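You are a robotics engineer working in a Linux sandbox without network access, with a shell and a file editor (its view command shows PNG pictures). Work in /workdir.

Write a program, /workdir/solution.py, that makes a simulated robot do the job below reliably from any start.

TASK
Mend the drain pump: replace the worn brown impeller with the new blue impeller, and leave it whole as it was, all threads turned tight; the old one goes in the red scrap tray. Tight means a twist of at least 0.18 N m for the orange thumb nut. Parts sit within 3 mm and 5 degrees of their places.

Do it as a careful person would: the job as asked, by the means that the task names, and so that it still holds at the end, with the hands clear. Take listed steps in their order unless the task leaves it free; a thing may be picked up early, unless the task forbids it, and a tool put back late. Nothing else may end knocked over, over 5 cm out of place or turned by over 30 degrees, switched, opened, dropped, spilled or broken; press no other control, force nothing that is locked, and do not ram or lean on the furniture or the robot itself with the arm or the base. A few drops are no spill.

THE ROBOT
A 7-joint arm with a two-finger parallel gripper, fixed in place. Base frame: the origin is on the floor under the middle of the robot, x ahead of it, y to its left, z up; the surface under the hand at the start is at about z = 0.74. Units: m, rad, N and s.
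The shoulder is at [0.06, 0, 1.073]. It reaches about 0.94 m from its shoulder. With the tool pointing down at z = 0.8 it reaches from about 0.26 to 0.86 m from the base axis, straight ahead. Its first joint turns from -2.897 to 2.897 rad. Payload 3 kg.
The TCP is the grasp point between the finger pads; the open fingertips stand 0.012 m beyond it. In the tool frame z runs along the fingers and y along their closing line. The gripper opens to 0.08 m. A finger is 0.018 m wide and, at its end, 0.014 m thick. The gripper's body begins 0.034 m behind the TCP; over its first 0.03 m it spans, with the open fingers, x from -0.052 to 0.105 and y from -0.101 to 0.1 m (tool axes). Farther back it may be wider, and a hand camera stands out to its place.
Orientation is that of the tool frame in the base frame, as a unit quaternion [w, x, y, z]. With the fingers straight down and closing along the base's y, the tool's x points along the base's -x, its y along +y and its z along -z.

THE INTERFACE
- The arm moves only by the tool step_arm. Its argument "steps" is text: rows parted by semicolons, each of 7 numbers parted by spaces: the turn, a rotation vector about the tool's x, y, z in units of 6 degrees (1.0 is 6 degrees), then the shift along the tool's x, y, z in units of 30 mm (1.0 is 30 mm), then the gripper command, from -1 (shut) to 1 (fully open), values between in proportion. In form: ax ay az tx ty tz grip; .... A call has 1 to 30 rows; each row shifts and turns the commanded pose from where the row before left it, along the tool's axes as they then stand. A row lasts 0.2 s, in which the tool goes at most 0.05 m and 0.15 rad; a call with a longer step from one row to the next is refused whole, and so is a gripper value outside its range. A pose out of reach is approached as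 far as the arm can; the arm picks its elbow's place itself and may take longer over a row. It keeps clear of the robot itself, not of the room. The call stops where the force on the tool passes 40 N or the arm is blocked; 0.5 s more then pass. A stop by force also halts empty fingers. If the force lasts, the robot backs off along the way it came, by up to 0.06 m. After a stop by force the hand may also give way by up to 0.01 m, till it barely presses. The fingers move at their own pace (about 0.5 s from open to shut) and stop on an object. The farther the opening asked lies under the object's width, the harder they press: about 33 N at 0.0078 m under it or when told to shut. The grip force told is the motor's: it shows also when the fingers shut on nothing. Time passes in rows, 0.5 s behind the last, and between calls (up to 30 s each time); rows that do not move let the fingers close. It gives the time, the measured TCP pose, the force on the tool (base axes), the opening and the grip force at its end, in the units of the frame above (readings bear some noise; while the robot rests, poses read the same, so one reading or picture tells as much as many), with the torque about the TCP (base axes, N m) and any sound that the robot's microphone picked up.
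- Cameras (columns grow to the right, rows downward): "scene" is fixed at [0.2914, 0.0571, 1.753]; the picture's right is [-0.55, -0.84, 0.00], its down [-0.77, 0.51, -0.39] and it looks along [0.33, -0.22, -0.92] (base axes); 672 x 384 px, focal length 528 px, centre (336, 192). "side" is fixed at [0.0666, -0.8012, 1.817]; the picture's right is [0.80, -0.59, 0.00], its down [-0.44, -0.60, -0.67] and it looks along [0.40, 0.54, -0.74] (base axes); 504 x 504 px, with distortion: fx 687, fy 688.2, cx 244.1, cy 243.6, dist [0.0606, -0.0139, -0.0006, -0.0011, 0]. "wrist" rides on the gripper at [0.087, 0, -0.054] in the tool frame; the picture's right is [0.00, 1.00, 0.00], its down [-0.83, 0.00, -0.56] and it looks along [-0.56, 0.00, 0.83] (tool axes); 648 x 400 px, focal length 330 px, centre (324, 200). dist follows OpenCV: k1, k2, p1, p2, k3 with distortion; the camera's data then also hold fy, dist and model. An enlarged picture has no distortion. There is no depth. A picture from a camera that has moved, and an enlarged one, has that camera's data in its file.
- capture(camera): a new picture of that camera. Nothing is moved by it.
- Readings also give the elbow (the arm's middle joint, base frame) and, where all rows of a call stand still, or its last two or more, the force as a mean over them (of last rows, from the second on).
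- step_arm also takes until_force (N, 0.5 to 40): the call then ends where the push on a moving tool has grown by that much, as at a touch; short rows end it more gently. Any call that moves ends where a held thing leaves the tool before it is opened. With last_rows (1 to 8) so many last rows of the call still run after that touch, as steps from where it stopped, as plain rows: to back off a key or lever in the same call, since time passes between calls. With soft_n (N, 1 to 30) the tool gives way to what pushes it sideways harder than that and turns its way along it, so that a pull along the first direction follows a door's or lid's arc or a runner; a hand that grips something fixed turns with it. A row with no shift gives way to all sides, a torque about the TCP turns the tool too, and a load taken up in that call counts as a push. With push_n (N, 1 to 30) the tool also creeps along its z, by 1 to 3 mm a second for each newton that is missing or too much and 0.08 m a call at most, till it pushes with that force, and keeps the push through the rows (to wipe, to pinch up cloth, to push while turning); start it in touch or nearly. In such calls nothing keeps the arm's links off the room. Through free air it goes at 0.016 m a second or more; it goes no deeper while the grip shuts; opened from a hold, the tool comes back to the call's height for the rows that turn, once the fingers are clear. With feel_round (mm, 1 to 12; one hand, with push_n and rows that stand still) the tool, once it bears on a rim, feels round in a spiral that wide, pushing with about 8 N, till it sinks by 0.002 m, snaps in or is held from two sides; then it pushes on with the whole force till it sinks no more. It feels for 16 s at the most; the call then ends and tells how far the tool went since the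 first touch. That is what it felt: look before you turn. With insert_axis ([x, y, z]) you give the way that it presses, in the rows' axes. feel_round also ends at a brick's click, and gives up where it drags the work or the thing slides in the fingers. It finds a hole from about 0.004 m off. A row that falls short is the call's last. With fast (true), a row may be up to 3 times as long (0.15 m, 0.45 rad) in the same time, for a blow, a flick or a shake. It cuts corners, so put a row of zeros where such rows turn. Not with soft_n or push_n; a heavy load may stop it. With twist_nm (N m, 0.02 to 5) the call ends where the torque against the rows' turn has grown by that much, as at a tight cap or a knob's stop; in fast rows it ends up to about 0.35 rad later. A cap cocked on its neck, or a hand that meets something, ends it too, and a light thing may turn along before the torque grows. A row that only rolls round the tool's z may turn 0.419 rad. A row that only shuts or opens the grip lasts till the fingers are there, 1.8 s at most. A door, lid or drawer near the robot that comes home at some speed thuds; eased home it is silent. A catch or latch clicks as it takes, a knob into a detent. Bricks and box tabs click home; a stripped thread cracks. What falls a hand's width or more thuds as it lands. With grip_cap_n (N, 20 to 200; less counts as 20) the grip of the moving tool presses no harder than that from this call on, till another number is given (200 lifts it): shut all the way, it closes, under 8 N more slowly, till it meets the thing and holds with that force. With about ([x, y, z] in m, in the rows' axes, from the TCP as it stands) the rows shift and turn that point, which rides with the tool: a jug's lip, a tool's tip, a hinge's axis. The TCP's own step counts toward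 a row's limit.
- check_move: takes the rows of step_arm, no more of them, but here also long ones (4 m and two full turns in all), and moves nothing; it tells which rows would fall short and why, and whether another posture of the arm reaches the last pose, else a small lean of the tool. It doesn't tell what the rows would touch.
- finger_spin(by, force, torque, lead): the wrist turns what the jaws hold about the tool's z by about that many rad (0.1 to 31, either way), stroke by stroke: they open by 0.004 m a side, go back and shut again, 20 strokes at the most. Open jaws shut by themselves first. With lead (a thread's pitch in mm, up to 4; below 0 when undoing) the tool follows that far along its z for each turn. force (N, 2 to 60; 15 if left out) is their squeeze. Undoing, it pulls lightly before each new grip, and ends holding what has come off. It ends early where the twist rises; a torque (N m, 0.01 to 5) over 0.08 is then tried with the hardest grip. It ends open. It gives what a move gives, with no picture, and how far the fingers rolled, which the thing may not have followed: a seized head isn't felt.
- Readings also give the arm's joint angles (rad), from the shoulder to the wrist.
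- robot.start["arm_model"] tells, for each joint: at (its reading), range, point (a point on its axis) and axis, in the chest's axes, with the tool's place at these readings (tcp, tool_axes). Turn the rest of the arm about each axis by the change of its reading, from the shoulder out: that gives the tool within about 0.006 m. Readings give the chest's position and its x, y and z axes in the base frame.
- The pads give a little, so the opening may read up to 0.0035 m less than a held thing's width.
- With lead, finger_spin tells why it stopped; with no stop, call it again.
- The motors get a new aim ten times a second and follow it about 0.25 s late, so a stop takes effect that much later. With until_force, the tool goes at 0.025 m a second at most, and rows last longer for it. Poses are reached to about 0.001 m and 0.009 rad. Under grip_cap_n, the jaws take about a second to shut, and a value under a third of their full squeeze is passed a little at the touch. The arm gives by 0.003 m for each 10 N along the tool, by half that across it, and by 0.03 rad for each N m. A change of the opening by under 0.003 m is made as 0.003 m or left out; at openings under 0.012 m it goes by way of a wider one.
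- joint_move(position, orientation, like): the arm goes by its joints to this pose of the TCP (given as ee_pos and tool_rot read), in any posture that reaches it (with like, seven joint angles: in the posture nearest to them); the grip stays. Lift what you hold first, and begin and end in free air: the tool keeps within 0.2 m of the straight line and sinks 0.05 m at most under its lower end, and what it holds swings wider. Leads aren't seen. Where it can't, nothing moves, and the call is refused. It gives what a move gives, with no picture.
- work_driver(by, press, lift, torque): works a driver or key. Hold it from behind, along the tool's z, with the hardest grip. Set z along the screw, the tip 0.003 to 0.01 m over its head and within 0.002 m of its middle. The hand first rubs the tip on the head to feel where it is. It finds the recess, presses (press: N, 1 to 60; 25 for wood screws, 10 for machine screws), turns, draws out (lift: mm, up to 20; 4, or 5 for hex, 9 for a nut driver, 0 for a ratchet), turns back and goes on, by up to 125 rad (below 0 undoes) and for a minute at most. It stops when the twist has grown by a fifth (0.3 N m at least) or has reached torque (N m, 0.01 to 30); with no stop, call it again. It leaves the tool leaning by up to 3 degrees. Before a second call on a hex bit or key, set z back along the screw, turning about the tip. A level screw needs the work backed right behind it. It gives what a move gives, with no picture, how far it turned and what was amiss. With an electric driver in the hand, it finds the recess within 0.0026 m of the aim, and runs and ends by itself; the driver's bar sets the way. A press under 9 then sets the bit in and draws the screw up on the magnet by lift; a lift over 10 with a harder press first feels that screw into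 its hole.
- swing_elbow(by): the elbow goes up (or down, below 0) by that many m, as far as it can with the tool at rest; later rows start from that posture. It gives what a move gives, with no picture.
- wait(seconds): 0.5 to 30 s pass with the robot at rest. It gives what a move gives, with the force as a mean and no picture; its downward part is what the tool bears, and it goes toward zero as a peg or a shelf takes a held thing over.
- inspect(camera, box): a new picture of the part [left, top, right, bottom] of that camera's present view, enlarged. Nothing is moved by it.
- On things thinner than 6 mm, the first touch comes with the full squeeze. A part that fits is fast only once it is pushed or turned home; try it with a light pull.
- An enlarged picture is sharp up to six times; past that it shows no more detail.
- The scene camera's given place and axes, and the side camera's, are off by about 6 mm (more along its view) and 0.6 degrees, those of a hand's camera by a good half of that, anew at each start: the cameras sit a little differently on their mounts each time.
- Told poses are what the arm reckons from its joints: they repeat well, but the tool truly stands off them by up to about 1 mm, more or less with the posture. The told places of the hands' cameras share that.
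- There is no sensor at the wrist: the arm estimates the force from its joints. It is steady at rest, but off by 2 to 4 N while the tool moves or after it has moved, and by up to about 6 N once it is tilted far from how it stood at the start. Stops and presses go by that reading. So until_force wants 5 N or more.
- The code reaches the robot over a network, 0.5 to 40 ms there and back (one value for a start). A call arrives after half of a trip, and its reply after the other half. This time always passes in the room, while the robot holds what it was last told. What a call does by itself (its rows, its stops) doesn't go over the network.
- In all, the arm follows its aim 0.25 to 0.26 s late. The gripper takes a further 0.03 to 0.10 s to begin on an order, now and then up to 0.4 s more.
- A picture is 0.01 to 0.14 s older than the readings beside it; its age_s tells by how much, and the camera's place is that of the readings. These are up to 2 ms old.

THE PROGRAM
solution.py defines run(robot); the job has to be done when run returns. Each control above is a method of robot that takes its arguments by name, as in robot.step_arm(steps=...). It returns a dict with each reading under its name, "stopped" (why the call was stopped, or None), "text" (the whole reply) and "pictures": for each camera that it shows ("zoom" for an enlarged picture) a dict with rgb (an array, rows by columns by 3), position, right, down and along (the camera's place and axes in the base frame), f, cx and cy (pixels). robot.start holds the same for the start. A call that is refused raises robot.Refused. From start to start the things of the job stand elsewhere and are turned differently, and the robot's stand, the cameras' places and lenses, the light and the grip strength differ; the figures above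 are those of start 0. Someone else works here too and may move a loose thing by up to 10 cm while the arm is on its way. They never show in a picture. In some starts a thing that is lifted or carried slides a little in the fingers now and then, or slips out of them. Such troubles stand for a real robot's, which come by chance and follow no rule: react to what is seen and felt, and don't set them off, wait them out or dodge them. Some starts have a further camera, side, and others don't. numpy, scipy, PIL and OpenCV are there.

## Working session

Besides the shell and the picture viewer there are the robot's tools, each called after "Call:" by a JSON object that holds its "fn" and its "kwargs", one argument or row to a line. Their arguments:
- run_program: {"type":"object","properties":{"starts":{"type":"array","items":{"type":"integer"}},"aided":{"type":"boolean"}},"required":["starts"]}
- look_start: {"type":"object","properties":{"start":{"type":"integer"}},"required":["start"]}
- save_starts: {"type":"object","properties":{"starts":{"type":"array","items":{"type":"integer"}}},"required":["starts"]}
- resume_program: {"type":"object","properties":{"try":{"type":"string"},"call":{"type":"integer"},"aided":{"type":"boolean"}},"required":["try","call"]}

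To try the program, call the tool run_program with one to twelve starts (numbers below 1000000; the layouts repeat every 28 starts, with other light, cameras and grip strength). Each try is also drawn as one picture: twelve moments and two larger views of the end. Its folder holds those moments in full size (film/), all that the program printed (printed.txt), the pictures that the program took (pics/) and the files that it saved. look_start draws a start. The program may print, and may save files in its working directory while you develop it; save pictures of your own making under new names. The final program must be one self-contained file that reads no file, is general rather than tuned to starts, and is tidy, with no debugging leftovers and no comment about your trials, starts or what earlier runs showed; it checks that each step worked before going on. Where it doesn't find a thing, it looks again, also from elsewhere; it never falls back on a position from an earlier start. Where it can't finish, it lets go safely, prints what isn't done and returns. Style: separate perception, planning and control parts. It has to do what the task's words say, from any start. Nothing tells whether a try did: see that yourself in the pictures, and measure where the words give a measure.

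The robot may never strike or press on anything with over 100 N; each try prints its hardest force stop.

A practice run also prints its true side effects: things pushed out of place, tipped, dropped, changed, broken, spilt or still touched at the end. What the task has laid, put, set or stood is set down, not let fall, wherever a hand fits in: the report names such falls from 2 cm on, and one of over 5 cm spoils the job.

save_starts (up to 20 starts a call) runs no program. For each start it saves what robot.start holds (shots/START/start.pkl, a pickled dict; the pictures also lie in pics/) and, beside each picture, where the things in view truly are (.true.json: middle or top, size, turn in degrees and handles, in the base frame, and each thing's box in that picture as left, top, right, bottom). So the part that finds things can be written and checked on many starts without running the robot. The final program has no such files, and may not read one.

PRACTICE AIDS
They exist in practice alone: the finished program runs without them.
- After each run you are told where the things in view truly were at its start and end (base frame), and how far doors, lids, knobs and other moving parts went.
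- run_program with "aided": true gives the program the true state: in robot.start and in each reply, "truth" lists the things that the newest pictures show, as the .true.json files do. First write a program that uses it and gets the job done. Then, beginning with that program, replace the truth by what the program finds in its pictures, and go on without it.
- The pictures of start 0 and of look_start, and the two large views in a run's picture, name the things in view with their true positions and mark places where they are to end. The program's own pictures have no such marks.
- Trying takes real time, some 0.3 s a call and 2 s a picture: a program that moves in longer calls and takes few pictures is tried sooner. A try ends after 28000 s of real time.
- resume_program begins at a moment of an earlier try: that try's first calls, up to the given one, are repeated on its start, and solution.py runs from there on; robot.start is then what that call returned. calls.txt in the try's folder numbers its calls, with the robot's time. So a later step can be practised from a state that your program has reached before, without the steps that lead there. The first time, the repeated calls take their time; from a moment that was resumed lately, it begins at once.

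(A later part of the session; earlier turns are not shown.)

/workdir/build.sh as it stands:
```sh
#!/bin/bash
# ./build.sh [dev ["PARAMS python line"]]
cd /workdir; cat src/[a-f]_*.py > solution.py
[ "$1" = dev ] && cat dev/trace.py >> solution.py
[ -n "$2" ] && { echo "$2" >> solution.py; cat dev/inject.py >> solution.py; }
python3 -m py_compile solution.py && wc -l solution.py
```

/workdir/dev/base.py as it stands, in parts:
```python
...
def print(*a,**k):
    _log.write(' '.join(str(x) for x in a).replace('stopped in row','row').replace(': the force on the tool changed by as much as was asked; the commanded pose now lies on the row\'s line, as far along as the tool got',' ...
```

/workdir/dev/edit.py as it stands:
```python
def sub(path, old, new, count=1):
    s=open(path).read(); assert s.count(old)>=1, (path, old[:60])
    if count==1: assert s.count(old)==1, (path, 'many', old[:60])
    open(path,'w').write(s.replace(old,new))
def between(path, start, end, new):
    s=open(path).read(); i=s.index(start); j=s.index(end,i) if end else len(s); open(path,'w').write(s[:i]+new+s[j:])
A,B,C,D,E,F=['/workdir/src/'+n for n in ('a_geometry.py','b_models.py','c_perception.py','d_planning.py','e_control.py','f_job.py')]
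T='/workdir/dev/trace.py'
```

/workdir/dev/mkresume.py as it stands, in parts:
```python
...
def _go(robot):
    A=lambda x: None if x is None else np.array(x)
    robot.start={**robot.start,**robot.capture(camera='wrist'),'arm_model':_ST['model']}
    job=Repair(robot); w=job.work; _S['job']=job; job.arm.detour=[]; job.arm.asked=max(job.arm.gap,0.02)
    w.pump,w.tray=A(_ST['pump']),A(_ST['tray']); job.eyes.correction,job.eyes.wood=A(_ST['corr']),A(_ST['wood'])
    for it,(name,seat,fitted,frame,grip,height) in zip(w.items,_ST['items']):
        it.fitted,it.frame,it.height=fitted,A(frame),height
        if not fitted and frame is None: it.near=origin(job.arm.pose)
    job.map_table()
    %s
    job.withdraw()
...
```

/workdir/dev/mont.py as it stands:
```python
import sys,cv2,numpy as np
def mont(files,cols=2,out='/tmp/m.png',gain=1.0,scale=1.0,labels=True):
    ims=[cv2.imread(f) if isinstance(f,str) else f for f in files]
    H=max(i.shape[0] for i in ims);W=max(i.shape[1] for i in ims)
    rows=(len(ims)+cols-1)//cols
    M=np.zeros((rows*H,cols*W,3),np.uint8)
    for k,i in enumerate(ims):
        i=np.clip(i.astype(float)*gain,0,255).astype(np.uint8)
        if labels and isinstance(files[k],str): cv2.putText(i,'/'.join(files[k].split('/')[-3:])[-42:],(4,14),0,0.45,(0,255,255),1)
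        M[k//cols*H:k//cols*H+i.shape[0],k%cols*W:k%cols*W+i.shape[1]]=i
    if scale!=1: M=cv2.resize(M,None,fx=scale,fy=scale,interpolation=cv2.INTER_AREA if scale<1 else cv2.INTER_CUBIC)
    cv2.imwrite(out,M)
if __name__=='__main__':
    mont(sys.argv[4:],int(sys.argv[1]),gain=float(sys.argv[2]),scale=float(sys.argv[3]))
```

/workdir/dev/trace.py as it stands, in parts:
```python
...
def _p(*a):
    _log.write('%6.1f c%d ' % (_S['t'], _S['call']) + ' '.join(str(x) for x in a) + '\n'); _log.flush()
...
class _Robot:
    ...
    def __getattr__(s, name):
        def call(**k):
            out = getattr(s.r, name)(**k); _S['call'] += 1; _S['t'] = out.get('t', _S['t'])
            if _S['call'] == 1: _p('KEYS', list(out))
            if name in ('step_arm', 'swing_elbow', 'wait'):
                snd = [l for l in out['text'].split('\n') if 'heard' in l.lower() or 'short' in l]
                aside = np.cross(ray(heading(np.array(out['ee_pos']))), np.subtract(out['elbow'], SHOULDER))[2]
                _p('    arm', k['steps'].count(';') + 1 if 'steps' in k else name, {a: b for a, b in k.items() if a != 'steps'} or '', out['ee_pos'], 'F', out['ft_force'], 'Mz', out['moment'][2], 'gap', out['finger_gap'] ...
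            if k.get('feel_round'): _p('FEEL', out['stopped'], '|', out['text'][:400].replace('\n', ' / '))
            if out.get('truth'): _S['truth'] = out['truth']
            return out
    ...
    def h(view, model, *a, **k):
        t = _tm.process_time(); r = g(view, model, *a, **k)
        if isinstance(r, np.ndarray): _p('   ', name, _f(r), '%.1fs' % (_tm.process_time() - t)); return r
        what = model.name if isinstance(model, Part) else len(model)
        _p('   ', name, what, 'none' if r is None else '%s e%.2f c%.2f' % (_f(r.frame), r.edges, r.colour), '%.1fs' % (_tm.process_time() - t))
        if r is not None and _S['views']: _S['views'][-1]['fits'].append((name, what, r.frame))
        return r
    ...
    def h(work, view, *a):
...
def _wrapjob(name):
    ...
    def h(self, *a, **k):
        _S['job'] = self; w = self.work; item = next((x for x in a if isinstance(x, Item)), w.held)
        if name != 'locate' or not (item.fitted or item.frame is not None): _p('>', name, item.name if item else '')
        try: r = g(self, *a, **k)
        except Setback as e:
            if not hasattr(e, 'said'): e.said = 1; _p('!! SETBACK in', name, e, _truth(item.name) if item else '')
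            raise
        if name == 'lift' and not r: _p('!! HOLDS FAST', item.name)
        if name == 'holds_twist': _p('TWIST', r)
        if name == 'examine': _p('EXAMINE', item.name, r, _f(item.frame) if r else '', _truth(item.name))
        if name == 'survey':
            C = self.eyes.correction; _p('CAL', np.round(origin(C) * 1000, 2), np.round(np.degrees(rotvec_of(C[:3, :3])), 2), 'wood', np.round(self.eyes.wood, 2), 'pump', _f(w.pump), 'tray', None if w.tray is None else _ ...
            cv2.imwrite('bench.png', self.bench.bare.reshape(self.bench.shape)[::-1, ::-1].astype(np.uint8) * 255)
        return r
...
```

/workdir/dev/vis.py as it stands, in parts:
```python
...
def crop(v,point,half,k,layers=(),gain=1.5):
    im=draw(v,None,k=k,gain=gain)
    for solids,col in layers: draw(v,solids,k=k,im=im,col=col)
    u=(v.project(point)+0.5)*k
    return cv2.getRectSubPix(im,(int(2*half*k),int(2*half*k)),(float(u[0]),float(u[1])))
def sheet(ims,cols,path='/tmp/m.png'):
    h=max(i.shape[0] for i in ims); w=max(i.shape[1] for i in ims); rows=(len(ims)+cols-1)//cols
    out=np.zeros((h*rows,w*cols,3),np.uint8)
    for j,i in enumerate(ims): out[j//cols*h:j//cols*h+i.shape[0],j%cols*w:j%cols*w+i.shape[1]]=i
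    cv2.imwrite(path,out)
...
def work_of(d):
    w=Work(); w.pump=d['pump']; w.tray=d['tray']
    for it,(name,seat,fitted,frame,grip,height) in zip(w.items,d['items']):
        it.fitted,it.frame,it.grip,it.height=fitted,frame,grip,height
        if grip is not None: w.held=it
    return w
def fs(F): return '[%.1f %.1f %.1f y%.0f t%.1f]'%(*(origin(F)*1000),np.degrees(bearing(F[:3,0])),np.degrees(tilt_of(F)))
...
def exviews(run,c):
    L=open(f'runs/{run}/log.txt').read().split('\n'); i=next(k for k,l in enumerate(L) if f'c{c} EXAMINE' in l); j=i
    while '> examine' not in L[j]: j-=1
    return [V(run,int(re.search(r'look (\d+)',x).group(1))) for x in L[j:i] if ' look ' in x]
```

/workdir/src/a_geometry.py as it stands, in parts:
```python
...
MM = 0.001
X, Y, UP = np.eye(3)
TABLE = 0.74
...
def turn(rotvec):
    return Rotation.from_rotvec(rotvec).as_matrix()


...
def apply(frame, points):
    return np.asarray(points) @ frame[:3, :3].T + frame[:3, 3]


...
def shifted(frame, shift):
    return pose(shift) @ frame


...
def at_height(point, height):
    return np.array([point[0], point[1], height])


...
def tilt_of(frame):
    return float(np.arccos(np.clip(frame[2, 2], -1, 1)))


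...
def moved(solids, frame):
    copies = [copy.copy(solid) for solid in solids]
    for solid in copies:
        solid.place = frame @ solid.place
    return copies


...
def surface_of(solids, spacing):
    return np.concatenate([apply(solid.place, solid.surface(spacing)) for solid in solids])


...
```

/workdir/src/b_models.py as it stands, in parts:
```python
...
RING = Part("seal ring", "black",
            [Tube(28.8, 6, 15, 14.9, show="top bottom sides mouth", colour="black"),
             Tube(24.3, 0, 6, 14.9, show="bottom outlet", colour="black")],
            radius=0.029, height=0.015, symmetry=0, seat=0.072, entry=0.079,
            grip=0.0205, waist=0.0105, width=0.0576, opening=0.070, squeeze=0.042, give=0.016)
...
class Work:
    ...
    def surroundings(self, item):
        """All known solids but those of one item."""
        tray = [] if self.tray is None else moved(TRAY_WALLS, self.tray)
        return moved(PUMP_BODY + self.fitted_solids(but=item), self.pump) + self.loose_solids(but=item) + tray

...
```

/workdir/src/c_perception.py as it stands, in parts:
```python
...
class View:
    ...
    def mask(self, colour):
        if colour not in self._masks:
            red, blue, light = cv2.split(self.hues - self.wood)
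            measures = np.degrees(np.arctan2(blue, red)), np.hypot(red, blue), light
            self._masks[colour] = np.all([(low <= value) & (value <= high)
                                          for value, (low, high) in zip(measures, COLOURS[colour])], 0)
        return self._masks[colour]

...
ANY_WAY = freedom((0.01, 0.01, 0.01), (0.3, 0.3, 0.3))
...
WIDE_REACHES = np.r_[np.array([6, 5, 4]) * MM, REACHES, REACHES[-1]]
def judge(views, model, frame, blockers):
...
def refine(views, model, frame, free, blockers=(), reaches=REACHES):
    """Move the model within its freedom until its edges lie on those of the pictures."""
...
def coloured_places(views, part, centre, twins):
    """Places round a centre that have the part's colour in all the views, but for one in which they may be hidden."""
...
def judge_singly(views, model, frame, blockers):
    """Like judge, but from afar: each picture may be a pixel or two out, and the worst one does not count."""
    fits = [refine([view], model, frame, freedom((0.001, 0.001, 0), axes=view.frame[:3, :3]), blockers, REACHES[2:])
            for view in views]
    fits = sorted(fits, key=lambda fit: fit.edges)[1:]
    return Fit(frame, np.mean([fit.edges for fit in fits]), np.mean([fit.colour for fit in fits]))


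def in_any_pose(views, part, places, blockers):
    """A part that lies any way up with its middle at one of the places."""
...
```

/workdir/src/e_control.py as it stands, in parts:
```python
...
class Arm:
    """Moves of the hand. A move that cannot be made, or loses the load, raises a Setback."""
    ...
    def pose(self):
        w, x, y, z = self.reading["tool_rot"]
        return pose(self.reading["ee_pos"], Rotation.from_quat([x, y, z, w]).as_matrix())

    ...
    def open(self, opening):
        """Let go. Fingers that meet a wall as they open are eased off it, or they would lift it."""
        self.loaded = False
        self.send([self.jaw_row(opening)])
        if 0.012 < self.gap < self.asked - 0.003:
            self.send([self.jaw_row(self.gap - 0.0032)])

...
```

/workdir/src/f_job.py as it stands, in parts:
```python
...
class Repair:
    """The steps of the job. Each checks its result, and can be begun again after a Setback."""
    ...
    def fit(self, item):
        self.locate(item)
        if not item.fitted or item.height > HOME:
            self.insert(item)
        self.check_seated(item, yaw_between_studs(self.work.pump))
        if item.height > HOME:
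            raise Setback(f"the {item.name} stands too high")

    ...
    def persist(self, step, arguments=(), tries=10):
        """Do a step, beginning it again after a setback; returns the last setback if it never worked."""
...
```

Call:
{"fn": "resume_program", "kwargs": {
  "try": "026_start55",
  "call": 591,
  "aided": true
}}

```text
start 55: the program ran to its end; ended at 1141 s after 119 calls; force stops 0; side effects: none; picture: runs/030_start55/film.png
truly, at the start (base frame, m): pump body middle [0.176, 0.702, 0.79], turned 16.0 degrees; blue impeller middle [-0.212, 0.656, 0.761], turned 150.0 degrees; seal ring middle [0.176, 0.702, 0.819], turned 16.0 degrees; pump cover middle [0.172, 0.715, 0.846], turned 16.0 degrees; orange thumb nut middle [0.162, 0.752, 0.84], turned 16.0 degrees; orange thumb nut middle [0.139, 0.665, 0.84], turned 16.0 degrees; orange thumb nut middle [0.226, 0.69, 0.84], turned 16.0 degrees; worn brown impeller middle [0.176, 0.702, 0.815], turned 16.0 degrees; scrap top [0.367, 0.722, 0.744], turned -5.0 degrees
truly, at the end (base frame, m): pump body middle [0.175, 0.702, 0.79], turned 15.0 degrees; blue impeller middle [0.174, 0.702, 0.815], turned -135.0 degrees; seal ring middle [0.174, 0.702, 0.819], turned -27.0 degrees; pump cover middle [0.339, 0.543, 0.759], turned -11.0 degrees; orange thumb nut middle [0.14, 0.526, 0.748], turned 123.0 degrees; orange thumb nut middle [0.214, 0.527, 0.748], turned 91.0 degrees; orange thumb nut middle [0.071, 0.549, 0.748], turned -179.0 degrees; worn brown impeller middle [0.341, 0.709, 0.761], turned -50.0 degrees; scrap top [0.367, 0.722, 0.744], turned -5.0 degrees; red scrap tray middle [0.367, 0.722, 0.754], turned -5.0 degrees; pump leaflet middle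 [0.088, 1.007, 0.873], turned -3.0 degrees; spares tray middle [-0.166, 0.657, 0.748], turned 20.0 degrees
None
```

```bash
cd /workdir && grep -E '!!|EXAMINE|PLAN|LOAD|SEAT|STOP|> ' runs/030_start55/log.txt | cut -c1-190; L=$(grep -n 'STOP' runs/030_start55/log.txt | head -1 | cut -d: -f1); sed -n "$((L-2)),$((L+8))p" runs/030_start55/log.txt | cut -c1-190
```

```text
 975.8 c14 > fit seal ring
 975.8 c14 > locate seal ring
 975.8 c14 > examine seal ring
 988.5 c26 EXAMINE seal ring True [227.5 482.3 757.1 y-103.0 t179.4] [([0.228, 0.483, 0.747], -165.0, 180)]
 988.5 c26 > insert seal ring
 988.5 c26 > hold_straight seal ring
 988.5 c26 > pick_up seal ring
 988.5 c26 > reach_loose seal ring
 988.5 c26    PLAN 0.074 ('at', array([0.2291, 0.4771, 0.7589]), 'lean 24 wrist -0.1 cost 1286') 0.1s
1001.9 c30    PLAN 0.074 ('at', array([0.2297, 0.4775, 0.7589]), 'lean 24 wrist -0.1 cost 1286') 0.1s
1016.3 c42 > lift seal ring
1021.0 c47    LOAD seal ring True [ 2.79  0.88 22.37] tilt [24.5  0.1] [([0.227, 0.487, 0.906], -174.0, 180)]
1021.0 c47 > park seal ring
1021.0 c47 > set_down seal ring
1021.0 c48    LOAD seal ring True [ 2.78  0.94 22.23] tilt [24.5  0. ] [([0.227, 0.487, 0.906], -174.0, 180)]
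1021.0 c48    PLAN 0.07 ('at', array([0.006 , 0.6207, 0.7774]), 'lean 57 wrist 1.2 cost 680') 0.1s
1027.9 c52    LOAD seal ring True [ 2.77  1.05 22.23] tilt [24.5 -0. ] [([0.014, 0.625, 0.965], -62.0, 98)]
1029.5 c53     arm 6  [0.0063, 0.6204, 0.8457] F [-0.9, -0.1, -0.5] Mz -0.01 gap 0.0418 0.0 q7 -0.716 el 0.07 STOP stopped in row 5: the held thing left the tool; the commanded pose is  hear
1030.5 c54 !! SETBACK in set_down the load slipped out of the fingers [([-0.027, 0.592, 0.747], -28.0, 0)]
1030.5 c54 > back_off seal ring
1032.4 c56 > fit seal ring
1032.4 c56 > locate seal ring
1032.4 c56 > examine seal ring
1064.7 c72 EXAMINE seal ring True [-27.5 591.4 744.0 y0.1 t0.0] [([-0.027, 0.592, 0.747], -28.0, 0)]
1064.7 c72 > insert seal ring
1064.7 c72 > hold_straight seal ring
1064.7 c72 > pick_up seal ring
1064.7 c72 > reach_loose seal ring
1064.7 c72    PLAN 0.074 ('at', array([-0.0275,  0.5914,  0.7645]), 'lean 0 wrist -0.4 cost 0') 0.1s
1078.9 c77    PLAN 0.074 ('at', array([-0.0272,  0.591 ,  0.7645]), 'lean 0 wrist -0.4 cost 0') 0.1s
1089.9 c87 > lift seal ring
1094.6 c92    LOAD seal ring True [1.48 0.69 2.07] tilt [1.4 0.1] [([-0.027, 0.591, 0.902], -23.0, 0)]
1097.3 c95    LOAD seal ring True [1.55 1.03 1.9 ] tilt [1.4 0.3] [([0.175, 0.699, 0.901], -34.0, 0)]
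1099.0 c97    LOAD seal ring True [1.56 0.99 2.2 ] tilt [1.3 0.2] [([0.176, 0.7, 0.84], -34.0, 0)]
1108.6 c103     arm 8 {'until_force': 5} [0.1744, 0.7025, 0.8396] F [-0.1, 1.8, 1.7] Mz 0.08 gap 0.055 37.7 q7 -0.34 el -0.02 STOP stopped in row 6: the force on the tool changed by as much 
1111.0 c105     arm 7 {'until_force': 5} [0.1742, 0.7027, 0.8386] F [1.5, 2.3, -0.6] Mz 0.12 gap 0.055 38.0 q7 -0.34 el -0.03 STOP stopped in row 5: the force on the tool changed by as much 
1112.4 c106     arm 4 {'until_force': 5} [0.1743, 0.7027, 0.8372] F [2.2, 1.5, -0.6] Mz -0.17 gap 0.055 37.6 q7 -0.349 el -0.03 STOP stopped in row 4: the force on the tool changed by as muc
1114.7 c108     arm 6 {'until_force': 5} [0.1747, 0.703, 0.839] F [-0.2, 0.6, -0.3] Mz -0.09 gap 0.055 38.1 q7 -0.34 el -0.03 STOP stopped in row 5: the force on the tool changed by as much 
1137.8 c116    SEAT seal ring True -0.87 [([0.174, 0.702, 0.819], -27.0, 0)]
1137.8 c116 > withdraw 
1137.8 c116 > back_off 
1139.1 c117 > back_off 
1027.9 c52    look 52 f330
1027.9 c52    LOAD seal ring True [ 2.77  1.05 22.23] tilt [24.5 -0. ] [([0.014, 0.625, 0.965], -62.0, 98)]
1029.5 c53     arm 6  [0.0063, 0.6204, 0.8457] F [-0.9, -0.1, -0.5] Mz -0.01 gap 0.0418 0.0 q7 -0.716 el 0.07 STOP stopped in row 5: the held thing left the tool; the commanded pose is  hear
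1030.5 c54     arm wait {'seconds': 0.5} [0.0061, 0.6205, 0.8459] F [-0.6, -0.8, -0.2] Mz 0.04 gap 0.0418 0.1 q7 -0.716 el 0.07 
1030.5 c54 !! SETBACK in set_down the load slipped out of the fingers [([-0.027, 0.592, 0.747], -28.0, 0)]
1030.5 c54 > back_off seal ring
1031.3 c55     arm 1  [0.0062, 0.6205, 0.8459] F [-0.8, -0.8, -0.1] Mz 0.02 gap 0.0418 0.0 q7 -0.716 el 0.07 
1032.4 c56     arm 3  [0.0067, 0.62, 0.9141] F [-0.7, -0.3, -0.2] Mz 0.13 gap 0.0418 0.0 q7 -0.833 el 0.06 
1032.4 c56 > fit seal ring
1032.4 c56 > locate seal ring
1032.4 c56 > examine seal ring
```

```bash
cd /workdir && cat > /tmp/flip.txt <<'E'
g=globals(); go,so,tr=grips_of,settings_of,Arm.trundle
g['grips_of']=lambda *a:[(1000*h[2,0]+1000*h[2,3],h) for c,h in go(*a)]
g['settings_of']=lambda it,p:[(-400*tilt_of(h@it.grip)+3000*h[2,3],h) for c,h in so(it,p)]
Arm.trundle=lambda s,way: tr(s,-1.5*way)
print(job.persist(job.park,(w.ring,)))
g['grips_of'],g['settings_of'],Arm.trundle=go,so,tr
_p('!! NOW RECOVER')
print(job.persist(job.fit,(w.ring,)))
E
grep -n -A3 '> fit seal ring' runs/026_start44/log.txt | head -3; grep -n -A12 '> fit seal ring' runs/026_start44/log.txt | grep look | head -2; grep -n -A12 '> fit seal ring' runs/026_start48/log.txt | grep look | head -2
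```

```text
528: 686.1 c406 > fit seal ring
529- 686.1 c406 > insert seal ring
530- 686.1 c406 > hold_straight seal ring
535- 692.6 c409    look 409 f786
535- 663.2 c409    look 409 f825
```

```bash
cd /workdir && python3 dev/mkresume.py 026_start44 409 "$(cat /tmp/flip.txt)" && cp /tmp/flip.txt dev/flip.txt
```

```text
2104 solution.py
```

Call:
{"fn": "resume_program", "kwargs": {
  "try": "026_start44",
  "call": 409,
  "aided": true
}}

```text
start 44: the program ran to its end; ended at 4440 s after 2289 calls; force stops 0; side effects: none; picture: runs/031_start44/film.png
truly, at the start (base frame, m): pump body middle [0.026, 0.511, 0.79], turned -12.0 degrees; blue impeller middle [-0.156, 0.717, 0.761], turned 80.0 degrees; pump cover middle [0.029, 0.524, 0.846], turned -12.0 degrees; orange thumb nut middle [0.037, 0.562, 0.84], turned -12.0 degrees; orange thumb nut middle [-0.023, 0.495, 0.84], turned -12.0 degrees; orange thumb nut middle [0.065, 0.476, 0.84], turned -12.0 degrees; worn brown impeller middle [0.026, 0.511, 0.815], turned -12.0 degrees; scrap top [0.393, 0.683, 0.744], turned -10.0 degrees; spares tray middle [-0.166, 0.694, 0.748], turned 6.0 degrees
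truly, at the end (base frame, m): pump body middle [0.026, 0.511, 0.79], turned -12.0 degrees; blue impeller middle [0.026, 0.51, 0.815], turned -42.0 degrees; seal ring middle [0.335, 0.46, 0.747], turned -104.0 degrees; pump cover middle [0.107, 0.71, 0.759], turned 20.0 degrees; orange thumb nut middle [0.198, 0.456, 0.748], turned -72.0 degrees; orange thumb nut middle [0.206, 0.529, 0.748], turned -57.0 degrees; orange thumb nut middle [0.167, 0.391, 0.748], turned -57.0 degrees; worn brown impeller middle [0.39, 0.68, 0.761], turned -70.0 degrees; scrap top [0.393, 0.683, 0.744], turned -10.0 degrees
the seal ring was not found
the seal ring was not found
```

```bash
cd /workdir && R=$(ls -d runs/*_start44 | tail -1); grep -E '!!|EXAMINE|PLAN|LOAD|SEAT|STOP' $R/log.txt | cut -c1-170
```

```text
 707.7 c15    PLAN 0.074 ('at', array([0.0985, 0.3442, 0.7628]), 'lean 24 wrist 1.1 cost 356') 0.2s
 716.3 c20    PLAN 0.074 ('at', array([0.0998, 0.3457, 0.7628]), 'lean 24 wrist 1.1 cost 356') 0.2s
 734.9 c37    LOAD seal ring True [-4.87 -0.92  5.09] tilt [-24.   -0.2] [([0.091, 0.344, 0.899], 173.0, 0)]
 734.9 c37    PLAN 0.07 ('at', array([0.3155, 0.4243, 0.7772]), 'lean 57 wrist -0.8 cost 1759') 0.1s
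 742.1 c41    LOAD seal ring True [-4.95 -1.18  5.41] tilt [-24.2  -0.1] [([0.309, 0.412, 0.961], -4.0, 81)]
 746.8 c43     arm 15 {'until_force': 5} [0.3143, 0.4248, 0.7815] F [0.3, -0.9, -0.4] Mz -0.09 gap 0.0438 10.8 q7 -0.255 el 0.08 STOP stopped in row 12: the force on the 
 749.0 c45     arm 7 {'until_force': 5} [0.3147, 0.425, 0.7816] F [-0.4, -0.6, -1.2] Mz 0.02 gap 0.0438 10.6 q7 -0.253 el 0.08 STOP stopped in row 5: the force on the too
 775.1 c63 EXAMINE seal ring False  [([0.335, 0.46, 0.747], -104.0, 180)]
 805.6 c78 EXAMINE seal ring False  [([0.335, 0.46, 0.747], -104.0, 180)]
 830.3 c96 EXAMINE seal ring False  [([0.335, 0.46, 0.747], -104.0, 180)]
 866.1 c118 EXAMINE seal ring False  [([0.335, 0.46, 0.747], -104.0, 180)]
 891.2 c137 EXAMINE seal ring False  [([0.335, 0.46, 0.747], -104.0, 180)]
 925.3 c157 EXAMINE seal ring False  []
 939.4 c160 !! SETBACK in search_afield the seal ring was not found []
 955.6 c174 EXAMINE seal ring False  [([0.335, 0.46, 0.747], -104.0, 180)]
 984.1 c189 EXAMINE seal ring False  [([0.335, 0.46, 0.747], -104.0, 180)]
1009.9 c208 EXAMINE seal ring False  [([0.335, 0.46, 0.747], -104.0, 180)]
1046.0 c230 EXAMINE seal ring False  [([0.335, 0.46, 0.747], -104.0, 180)]
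1069.5 c249 EXAMINE seal ring False  [([0.335, 0.46, 0.747], -104.0, 180)]
1092.7 c267 EXAMINE seal ring False  []
1113.2 c273 !! SETBACK in search_afield the seal ring was not found [([0.335, 0.46, 0.747], -104.0, 180)]
1129.7 c287 EXAMINE seal ring False  [([0.335, 0.46, 0.747], -104.0, 180)]
1158.9 c302 EXAMINE seal ring False  [([0.335, 0.46, 0.747], -104.0, 180)]
1184.5 c321 EXAMINE seal ring False  [([0.335, 0.46, 0.747], -104.0, 180)]
1221.4 c343 EXAMINE seal ring False  [([0.335, 0.46, 0.747], -104.0, 180)]
1250.8 c369 EXAMINE seal ring False  []
1279.9 c382 EXAMINE seal ring False  []
1296.1 c385 !! SETBACK in search_afield the seal ring was not found [([0.335, 0.46, 0.747], -104.0, 180)]
1312.6 c399 EXAMINE seal ring False  [([0.335, 0.46, 0.747], -104.0, 180)]
1341.1 c414 EXAMINE seal ring False  [([0.335, 0.46, 0.747], -104.0, 180)]
1376.2 c433 EXAMINE seal ring False  [([0.335, 0.46, 0.747], -104.0, 180)]
1414.2 c455 EXAMINE seal ring False  [([0.335, 0.46, 0.747], -104.0, 180)]
1439.7 c475 EXAMINE seal ring False  [([0.335, 0.46, 0.747], -104.0, 180)]
1474.8 c495 EXAMINE seal ring False  []
1481.2 c498 !! SETBACK in search_afield the seal ring was not found [([0.335, 0.46, 0.747], -104.0, 180)]
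1497.5 c512 EXAMINE seal ring False  [([0.335, 0.46, 0.747], -104.0, 180)]
1526.5 c527 EXAMINE seal ring False  [([0.335, 0.46, 0.747], -104.0, 180)]
1552.7 c546 EXAMINE seal ring False  [([0.335, 0.46, 0.747], -104.0, 180)]
1588.3 c567 EXAMINE seal ring False  [([0.335, 0.46, 0.747], -104.0, 180)]
1611.9 c586 EXAMINE seal ring False  [([0.335, 0.46, 0.747], -104.0, 180)]
1642.9 c602 EXAMINE seal ring False  []
1663.3 c608 !! SETBACK in search_afield the seal ring was not found [([0.335, 0.46, 0.747], -104.0, 180)]
1679.7 c622 EXAMINE seal ring False  [([0.335, 0.46, 0.747], -104.0, 180)]
1708.6 c637 EXAMINE seal ring False  [([0.335, 0.46, 0.747], -104.0, 180)]
1734.4 c656 EXAMINE seal ring False  [([0.335, 0.46, 0.747], -104.0, 180)]
1780.1 c684 EXAMINE seal ring False  [([0.335, 0.46, 0.747], -104.0, 180)]
1810.5 c699 EXAMINE seal ring False  []
1841.0 c715 EXAMINE seal ring False  []
1855.9 c718 !! SETBACK in search_afield the seal ring was not found [([0.335, 0.46, 0.747], -104.0, 180)]
1872.5 c732 EXAMINE seal ring False  [([0.335, 0.46, 0.747], -104.0, 180)]
1902.0 c747 EXAMINE seal ring False  [([0.335, 0.46, 0.747], -104.0, 180)]
1927.8 c766 EXAMINE seal ring False  [([0.335, 0.46, 0.747], -104.0, 180)]
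1972.9 c793 EXAMINE seal ring False  [([0.335, 0.46, 0.747], -104.0, 180)]
2002.7 c808 EXAMINE seal ring False  []
2032.7 c824 EXAMINE seal ring False  []
2048.7 c827 !! SETBACK in search_afield the seal ring was not found [([0.335, 0.46, 0.747], -104.0, 180)]
2065.6 c841 EXAMINE seal ring False  [([0.335, 0.46, 0.747], -104.0, 180)]
2095.5 c856 EXAMINE seal ring False  [([0.335, 0.46, 0.747], -104.0, 180)]
2120.9 c875 EXAMINE seal ring False  [([0.335, 0.46, 0.747], -104.0, 180)]
2158.8 c897 EXAMINE seal ring False  [([0.335, 0.46, 0.747], -104.0, 180)]
2189.9 c924 EXAMINE seal ring False  []
2208.7 c937 EXAMINE seal ring False  [([0.335, 0.46, 0.747], -104.0, 180)]
2223.5 c940 !! SETBACK in search_afield the seal ring was not found [([0.335, 0.46, 0.747], -104.0, 180)]
2239.0 c953 EXAMINE seal ring False  [([0.335, 0.46, 0.747], -104.0, 180)]
2268.9 c968 EXAMINE seal ring False  [([0.335, 0.46, 0.747], -104.0, 180)]
2294.8 c987 EXAMINE seal ring False  [([0.335, 0.46, 0.747], -104.0, 180)]
2333.6 c1009 EXAMINE seal ring False  [([0.335, 0.46, 0.747], -104.0, 180)]
2357.6 c1028 EXAMINE seal ring False  [([0.335, 0.46, 0.747], -104.0, 180)]
2387.5 c1043 EXAMINE seal ring False  []
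2410.6 c1051 !! SETBACK in search_afield the seal ring was not found [([0.335, 0.46, 0.747], -104.0, 180)]
2427.2 c1065 EXAMINE seal ring False  [([0.335, 0.46, 0.747], -104.0, 180)]
2456.9 c1080 EXAMINE seal ring False  [([0.335, 0.46, 0.747], -104.0, 180)]
2482.8 c1099 EXAMINE seal ring False  [([0.335, 0.46, 0.747], -104.0, 180)]
2519.3 c1120 EXAMINE seal ring False  [([0.335, 0.46, 0.747], -104.0, 180)]
2543.3 c1139 EXAMINE seal ring False  [([0.335, 0.46, 0.747], -104.0, 180)]
2576.2 c1156 EXAMINE seal ring False  []
2597.0 c1163 !! SETBACK in search_afield the seal ring was not found [([0.335, 0.46, 0.747], -104.0, 180)]
2597.0 c1163 !! NOW RECOVER
2613.0 c1176 EXAMINE seal ring False  [([0.335, 0.46, 0.747], -104.0, 180)]
2643.1 c1191 EXAMINE seal ring False  [([0.335, 0.46, 0.747], -104.0, 180)]
2669.0 c1210 EXAMINE seal ring False  [([0.335, 0.46, 0.747], -104.0, 180)]
2705.6 c1231 EXAMINE seal ring False  [([0.335, 0.46, 0.747], -104.0, 180)]
2729.9 c1250 EXAMINE seal ring False  [([0.335, 0.46, 0.747], -104.0, 180)]
2758.9 c1266 EXAMINE seal ring False  []
2780.3 c1273 !! SETBACK in search_afield the seal ring was not found [([0.335, 0.46, 0.747], -104.0, 180)]
2796.8 c1287 EXAMINE seal ring False  [([0.335, 0.46, 0.747], -104.0, 180)]
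2826.0 c1302 EXAMINE seal ring False  [([0.335, 0.46, 0.747], -104.0, 180)]
2853.0 c1321 EXAMINE seal ring False  [([0.335, 0.46, 0.747], -104.0, 180)]
2889.4 c1343 EXAMINE seal ring False  [([0.335, 0.46, 0.747], -104.0, 180)]
2913.2 c1362 EXAMINE seal ring False  [([0.335, 0.46, 0.747], -104.0, 180)]
2942.9 c1378 EXAMINE seal ring False  []
2963.6 c1385 !! SETBACK in search_afield the seal ring was not found [([0.335, 0.46, 0.747], -104.0, 180)]
2980.1 c1399 EXAMINE seal ring False  [([0.335, 0.46, 0.747], -104.0, 180)]
3008.8 c1414 EXAMINE seal ring False  [([0.335, 0.46, 0.747], -104.0, 180)]
3034.6 c1433 EXAMINE seal ring False  [([0.335, 0.46, 0.747], -104.0, 180)]
3071.4 c1455 EXAMINE seal ring False  [([0.335, 0.46, 0.747], -104.0, 180)]
3098.1 c1478 EXAMINE seal ring False  []
3128.8 c1495 EXAMINE seal ring False  []
3142.2 c1498 !! SETBACK in search_afield the seal ring was not found [([0.335, 0.46, 0.747], -104.0, 180)]
3158.9 c1512 EXAMINE seal ring False  [([0.335, 0.46, 0.747], -104.0, 180)]
3187.4 c1527 EXAMINE seal ring False  [([0.335, 0.46, 0.747], -104.0, 180)]
3213.0 c1546 EXAMINE seal ring False  [([0.335, 0.46, 0.747], -104.0, 180)]
3249.8 c1568 EXAMINE seal ring False  [([0.335, 0.46, 0.747], -104.0, 180)]
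3273.4 c1587 EXAMINE seal ring False  [([0.335, 0.46, 0.747], -104.0, 180)]
3303.3 c1603 EXAMINE seal ring False  []
3321.5 c1610 !! SETBACK in search_afield the seal ring was not found [([0.335, 0.46, 0.747], -104.0, 180)]
3338.2 c1624 EXAMINE seal ring False  [([0.335, 0.46, 0.747], -104.0, 180)]
3366.1 c1639 EXAMINE seal ring False  [([0.335, 0.46, 0.747], -104.0, 180)]
3391.6 c1658 EXAMINE seal ring False  [([0.335, 0.46, 0.747], -104.0, 180)]
3427.7 c1680 EXAMINE seal ring False  [([0.335, 0.46, 0.747], -104.0, 180)]
3451.3 c1699 EXAMINE seal ring False  [([0.335, 0.46, 0.747], -104.0, 180)]
3483.4 c1717 EXAMINE seal ring False  []
3502.5 c1723 !! SETBACK in search_afield the seal ring was not found [([0.335, 0.46, 0.747], -104.0, 180)]
3519.1 c1737 EXAMINE seal ring False  [([0.335, 0.46, 0.747], -104.0, 180)]
3547.8 c1752 EXAMINE seal ring False  [([0.335, 0.46, 0.747], -104.0, 180)]
3573.3 c1771 EXAMINE seal ring False  [([0.335, 0.46, 0.747], -104.0, 180)]
3616.8 c1799 EXAMINE seal ring False  [([0.335, 0.46, 0.747], -104.0, 180)]
3649.6 c1818 EXAMINE seal ring False  []
3678.6 c1834 EXAMINE seal ring False  [([0.335, 0.46, 0.747], -104.0, 180)]
3678.6 c1834 !! SETBACK in search_afield the seal ring was not found [([0.335, 0.46, 0.747], -104.0, 180)]
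3706.0 c1848 EXAMINE seal ring False  [([0.335, 0.46, 0.747], -104.0, 180)]
3734.9 c1863 EXAMINE seal ring False  [([0.335, 0.46, 0.747], -104.0, 180)]
3760.5 c1882 EXAMINE seal ring False  [([0.335, 0.46, 0.747], -104.0, 180)]
3796.5 c1904 EXAMINE seal ring False  [([0.335, 0.46, 0.747], -104.0, 180)]
3819.6 c1923 EXAMINE seal ring False  [([0.335, 0.46, 0.747], -104.0, 180)]
3852.3 c1941 EXAMINE seal ring False  []
3871.2 c1947 !! SETBACK in search_afield the seal ring was not found [([0.335, 0.46, 0.747], -104.0, 180)]
3887.6 c1961 EXAMINE seal ring False  [([0.335, 0.46, 0.747], -104.0, 180)]
3916.2 c1976 EXAMINE seal ring False  [([0.335, 0.46, 0.747], -104.0, 180)]
3941.7 c1995 EXAMINE seal ring False  [([0.335, 0.46, 0.747], -104.0, 180)]
3977.4 c2017 EXAMINE seal ring False  [([0.335, 0.46, 0.747], -104.0, 180)]
4001.1 c2036 EXAMINE seal ring False  [([0.335, 0.46, 0.747], -104.0, 180)]
4034.0 c2055 EXAMINE seal ring False  []
4053.6 c2062 !! SETBACK in search_afield the seal ring was not found [([0.335, 0.46, 0.747], -104.0, 180)]
4070.1 c2076 EXAMINE seal ring False  [([0.335, 0.46, 0.747], -104.0, 180)]
4098.9 c2091 EXAMINE seal ring False  [([0.335, 0.46, 0.747], -104.0, 180)]
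4124.3 c2110 EXAMINE seal ring False  [([0.335, 0.46, 0.747], -104.0, 180)]
4160.5 c2132 EXAMINE seal ring False  [([0.335, 0.46, 0.747], -104.0, 180)]
4185.1 c2152 EXAMINE seal ring False  [([0.335, 0.46, 0.747], -104.0, 180)]
4215.6 c2169 EXAMINE seal ring False  []
4236.6 c2176 !! SETBACK in search_afield the seal ring was not found [([0.335, 0.46, 0.747], -104.0, 180)]
4253.0 c2190 EXAMINE seal ring False  [([0.335, 0.46, 0.747], -104.0, 180)]
4284.0 c2205 EXAMINE seal ring False  [([0.335, 0.46, 0.747], -104.0, 180)]
4318.6 c2224 EXAMINE seal ring False  [([0.335, 0.46, 0.747], -104.0, 180)]
4363.8 c2252 EXAMINE seal ring False  [([0.335, 0.46, 0.747], -104.0, 180)]
4397.9 c2271 EXAMINE seal ring False  []
4424.1 c2284 EXAMINE seal ring False  []
4438.9 c2287 !! SETBACK in search_afield the seal ring was not found [([0.335, 0.46, 0.747], -104.0, 180)]
```

```bash
cd /workdir && cat > /tmp/e.py <<'E'
exec(open('/workdir/dev/edit.py').read())
sub(T,"            if _S['call'] == 1: _p('KEYS', list(out))\n","            if _S['call'] > _S.get('most', 1300) or _S.get('lost', 0) > 2: raise RuntimeError('practice budget used up')\n")
sub(T,"            if not hasattr(e, 'said'): e.said = 1;","            if not hasattr(e, 'said'): e.said = 1; _S['lost'] = _S.get('lost', 0) + ('not found' in str(e));")
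sub('/workdir/dev/mkresume.py',"job=Repair(robot);","_S['most']=330; job=Repair(robot);")
E
python3 /tmp/e.py
cat > /tmp/a.py <<'E'
exec(open('/workdir/dev/vis.py').read())
run='031_start44'
ims=[]
c=np.array([0.335,0.46,0.747])
for call in (63,78):
    vs=exviews(run,call); w=work_of(vs[0].d); it=w.ring; it.frame=None
    places=coloured_places(vs,RING,at_height(c,TABLE+.04),[]); print(len(places),np.median(places,0)*1000 if len(places) else 0)
    blk=w.surroundings(it)
    F=pose(c)@pose(rotation=turn(np.pi*X))@pose(-0.0075*UP)
    f2=refine(vs,RING.solids,F,ANY_WAY,blk,WIDE_REACHES); print('   ',fs(f2.frame),f2.edges,f2.colour, judge_singly(vs,RING.solids,f2.frame,blk)[1:],[judge([v],RING.solids,f2.frame,blk)[1:] for v in vs])
    t=time.time(); fit=in_any_pose(vs,RING,places,blk); print(fit and (fs(fit.frame),fit[1:]),time.time()-t)
    for v in vs: ims.append(crop(v,c,53,3,[(moved(RING.solids,f2.frame),(0,255,0))] if call==63 else [],gain=1.8))
for v in vs: ims.append(cv2.resize(np.dstack([v.mask('black').astype(np.uint8)*255]*3),(318,318)))
sheet(ims,4)
E
timeout 300 python3 /tmp/a.py
```

```text
1178 [340.   455.   765.85]
    [335.5 459.5 751.8 y0 t179.1] 0.6458196181698486 0.6438888888888888 (np.float64(0.757693375920011), np.float64(0.6761794464742077)) [(0.6710526315789473, 0.8111111111111111), (0.6973684210526315, 0.8235294117647058), (0.4789473684210526, 0.5365853658536586), (0.7361477572559367, 0.4113785557986871)]
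None 7.939809799194336
0 0
    [335.0 460.0 754.5 y0 t180.0] 0.0 1.0 (np.float64(0.0), np.float64(1.0)) [(0.0, 1.0), (0.0, 1.0), (0.0, 1.0), (0.0, 1.0)]
numpy/_core/fromnumeric.py:3860: RuntimeWarning: Mean of empty slice.
  return _methods._mean(a, axis=axis, dtype=dtype,
numpy/_core/_methods.py:136: RuntimeWarning: invalid value encountered in divide
  ret = um.true_divide(
Traceback (most recent call last):
  File "/tmp/a.py", line 11, in <module>
    t=time.time(); fit=in_any_pose(vs,RING,places,blk); print(fit and (fs(fit.frame),fit[1:]),time.time()-t)
                       ~~~~~~~~~~~^^^^^^^^^^^^^^^^^^^^
  File "/workdir/src/c_perception.py", line 364, in in_any_pose
    for index in np.argsort(-scores.max(1))[:10]:
                             ~~~~~~~~~~^^^
ValueError: zero-size array to reduction operation maximum which has no identity
```

View /tmp/m.png

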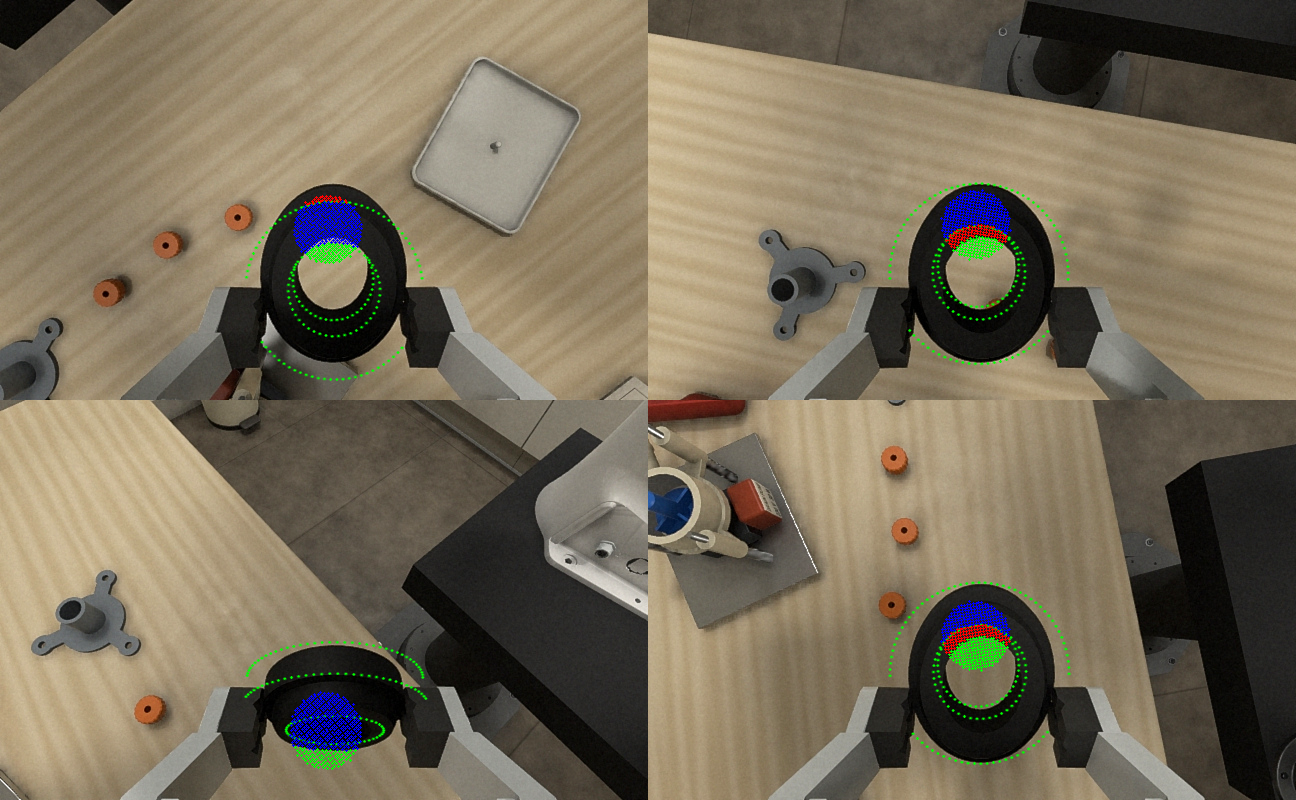

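```bash
cd /workdir && cat > /tmp/a.py <<'E'
exec(open('/workdir/dev/vis.py').read())
from multiprocessing import Pool
import warnings; warnings.simplefilter('ignore')
cases=[]
for f in sorted(glob.glob('runs/0[123]*/log.txt')):
    run=f.split('/')[1]; last=None; k=0
    if int(run[:3])<17: continue
    for l in open(f):
        if 'EXAMINE seal' in l and '[([' in l:
            tr=l[l.index('[(['):].strip(); k+=1
            if tr!=last or (run[:3]=='031' and k in (3,4,7,13)): cases.append((run,int(l.split()[1][1:]),eval(tr)[0]))
            last=tr
def one(a):
    run,call,(c,yaw,tilt)=a; c=np.array(c)
    try: vs=exviews(run,call)
    except Exception as e: return '%s %s'%(run,e)
    w=work_of(vs[0].d); it=w.ring; it.frame=None; blk=w.surroundings(it); out=''
    for flip in (0,1):
        F=pose(c)@pose(rotation=turn(np.pi*flip*X))@pose(-0.0075*UP)
        if flip!=(tilt>90): F=shifted(F,(0.006 if flip else -0.006)*UP)
        f=refine(vs,RING.solids,F,ANY_WAY,blk,WIDE_REACHES); s=judge_singly(vs,RING.solids,f.frame,blk)
        out+=' | %s low %.1f t%.0f e%.2f c%.2f single %.2f'%('down' if flip else 'up',(apply(f.frame,surface_of(RING.solids,3*MM))[:,2].min()-TABLE)*1000,np.degrees(tilt_of(f.frame)),f.edges,f.colour,s.edges)
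    return '%s %d z%.3f tilt %d%s'%(run,call,c[2],tilt,out)
with Pool(2) as p:
    for r in p.imap(one,cases): print(r,flush=True)
E
timeout 500 python3 /tmp/a.py; grep -h 'EXAMINE.*True' runs/0[12][0-9]*/log.txt | grep -E 'nut|cover|imp' | grep -E ' t[0-5]\.' | sed 's/\[(.*//' | awk '{print $4,$5,$(NF-2)}' | sort | uniq -c | tr '\n' ';' | cut -c1-1200
```

```text
017_start13 341 z0.819 tilt 0 | up low 71.5 t0 e0.70 c0.75 single 0.90 | down low 77.5 t180 e0.43 c0.78 single 0.54
017_start2 339 z0.819 tilt 0 | up low 71.0 t1 e0.82 c0.87 single 0.91 | down low 76.7 t179 e0.60 c0.90 single 0.63
017_start6 345 z0.819 tilt 0 | up low 69.8 t1 e0.93 c0.93 single 0.94 | down low 75.8 t179 e0.65 c0.94 single 0.68
017_start8 342 z0.819 tilt 0 | up low 71.1 t0 e0.89 c0.80 single 0.93 | down low 76.7 t179 e0.62 c0.83 single 0.67
020_start11 455 z0.749 tilt 4 | up low -1.5 t4 e0.96 c0.84 single 0.97 | down low 4.0 t176 e0.62 c0.83 single 0.64
020_start20 500 z0.747 tilt 0 | up low 0.2 t0 e0.97 c0.85 single 0.96 | down low 4.8 t178 e0.61 c0.86 single 0.70
020_start5 356 z0.819 tilt 0 | up low 71.0 t2 e0.86 c0.92 single 0.93 | down low 72.1 t174 e0.54 c0.93 single 0.63
020_start7 387 z0.747 tilt 0 | up low -0.7 t0 e0.97 c0.91 single 0.97 | down low 4.9 t179 e0.64 c0.91 single 0.62
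026_start36 439 z0.747 tilt 0 | up low -1.6 t0 e0.96 c0.93 single 0.97 | down low 4.2 t180 e0.71 c0.92 single 0.72
026_start54 434 z0.747 tilt 0 | up low -1.9 t1 e0.93 c0.85 single 0.97 | down low 3.5 t179 e0.63 c0.86 single 0.68
026_start55 445 z0.754 tilt 166 | up low -3.8 t13 e0.56 c0.85 single 0.78 | down low 1.4 t166 e0.58 c0.87 single 0.85
026_start55 600 z0.747 tilt 180 | up low -5.5 t1 e0.60 c0.82 single 0.74 | down low 0.2 t178 e0.66 c0.85 single 0.83
026_start55 634 z0.747 tilt 180 | up low -6.1 t3 e0.55 c0.84 single 0.72 | down low 0.3 t179 e0.59 c0.88 single 0.82
026_start55 680 z0.747 tilt 180 | up low -5.8 t1 e0.56 c0.86 single 0.76 | down low 0.3 t179 e0.61 c0.89 single 0.81
030_start55 26 z0.747 tilt 180 | up low -4.2 t1 e0.72 c0.85 single 0.78 | down low 1.7 t179 e0.74 c0.88 single 0.82
030_start55 72 z0.747 tilt 0 | up low 2.3 t0 e0.78 c0.86 single 0.95 | down low 5.2 t177 e0.54 c0.86 single 0.64
031_start44 63 z0.747 tilt 180 | up low -10.0 t1 e0.59 c0.58 single 0.70 | down low -3.8 t179 e0.65 c0.64 single 0.76
031_start44 96 z0.747 tilt 180 | up low -5.6 t8 e0.82 c0.81 single 0.27 | down low -7.4 t179 e0.95 c0.83 single 0.32
031_start44 118 z0.747 tilt 180 | up low -13.6 t10 e0.67 c0.58 single 0.43 | down low -7.3 t172 e0.68 c0.73 single 0.49
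031_start44 189 z0.747 tilt 180 | up low -6.7 t0 e0.00 c1.00 single 0.00 | down low -0.7 t180 e0.00 c1.00 single 0.00
031_start44 321 z0.747 tilt 180 | up low -7.7 t9 e0.64 c0.91 single 0.21 | down low -7.0 t179 e0.93 c0.86 single 0.30
      3 cover True 740.0;      3 new impeller 740.0;      1 new impeller 748.0;      1 new impeller 804.4;      3 thumb nut 740.0;      1 thumb nut 749.8;      1 thumb nut 750.0;      2 thumb nut 750.1;      2 thumb nut 750.2;      2 thumb nut 750.4;      1 thumb nut 750.7;      1 thumb nut 865.6;      1 worn impeller 740.0;
```

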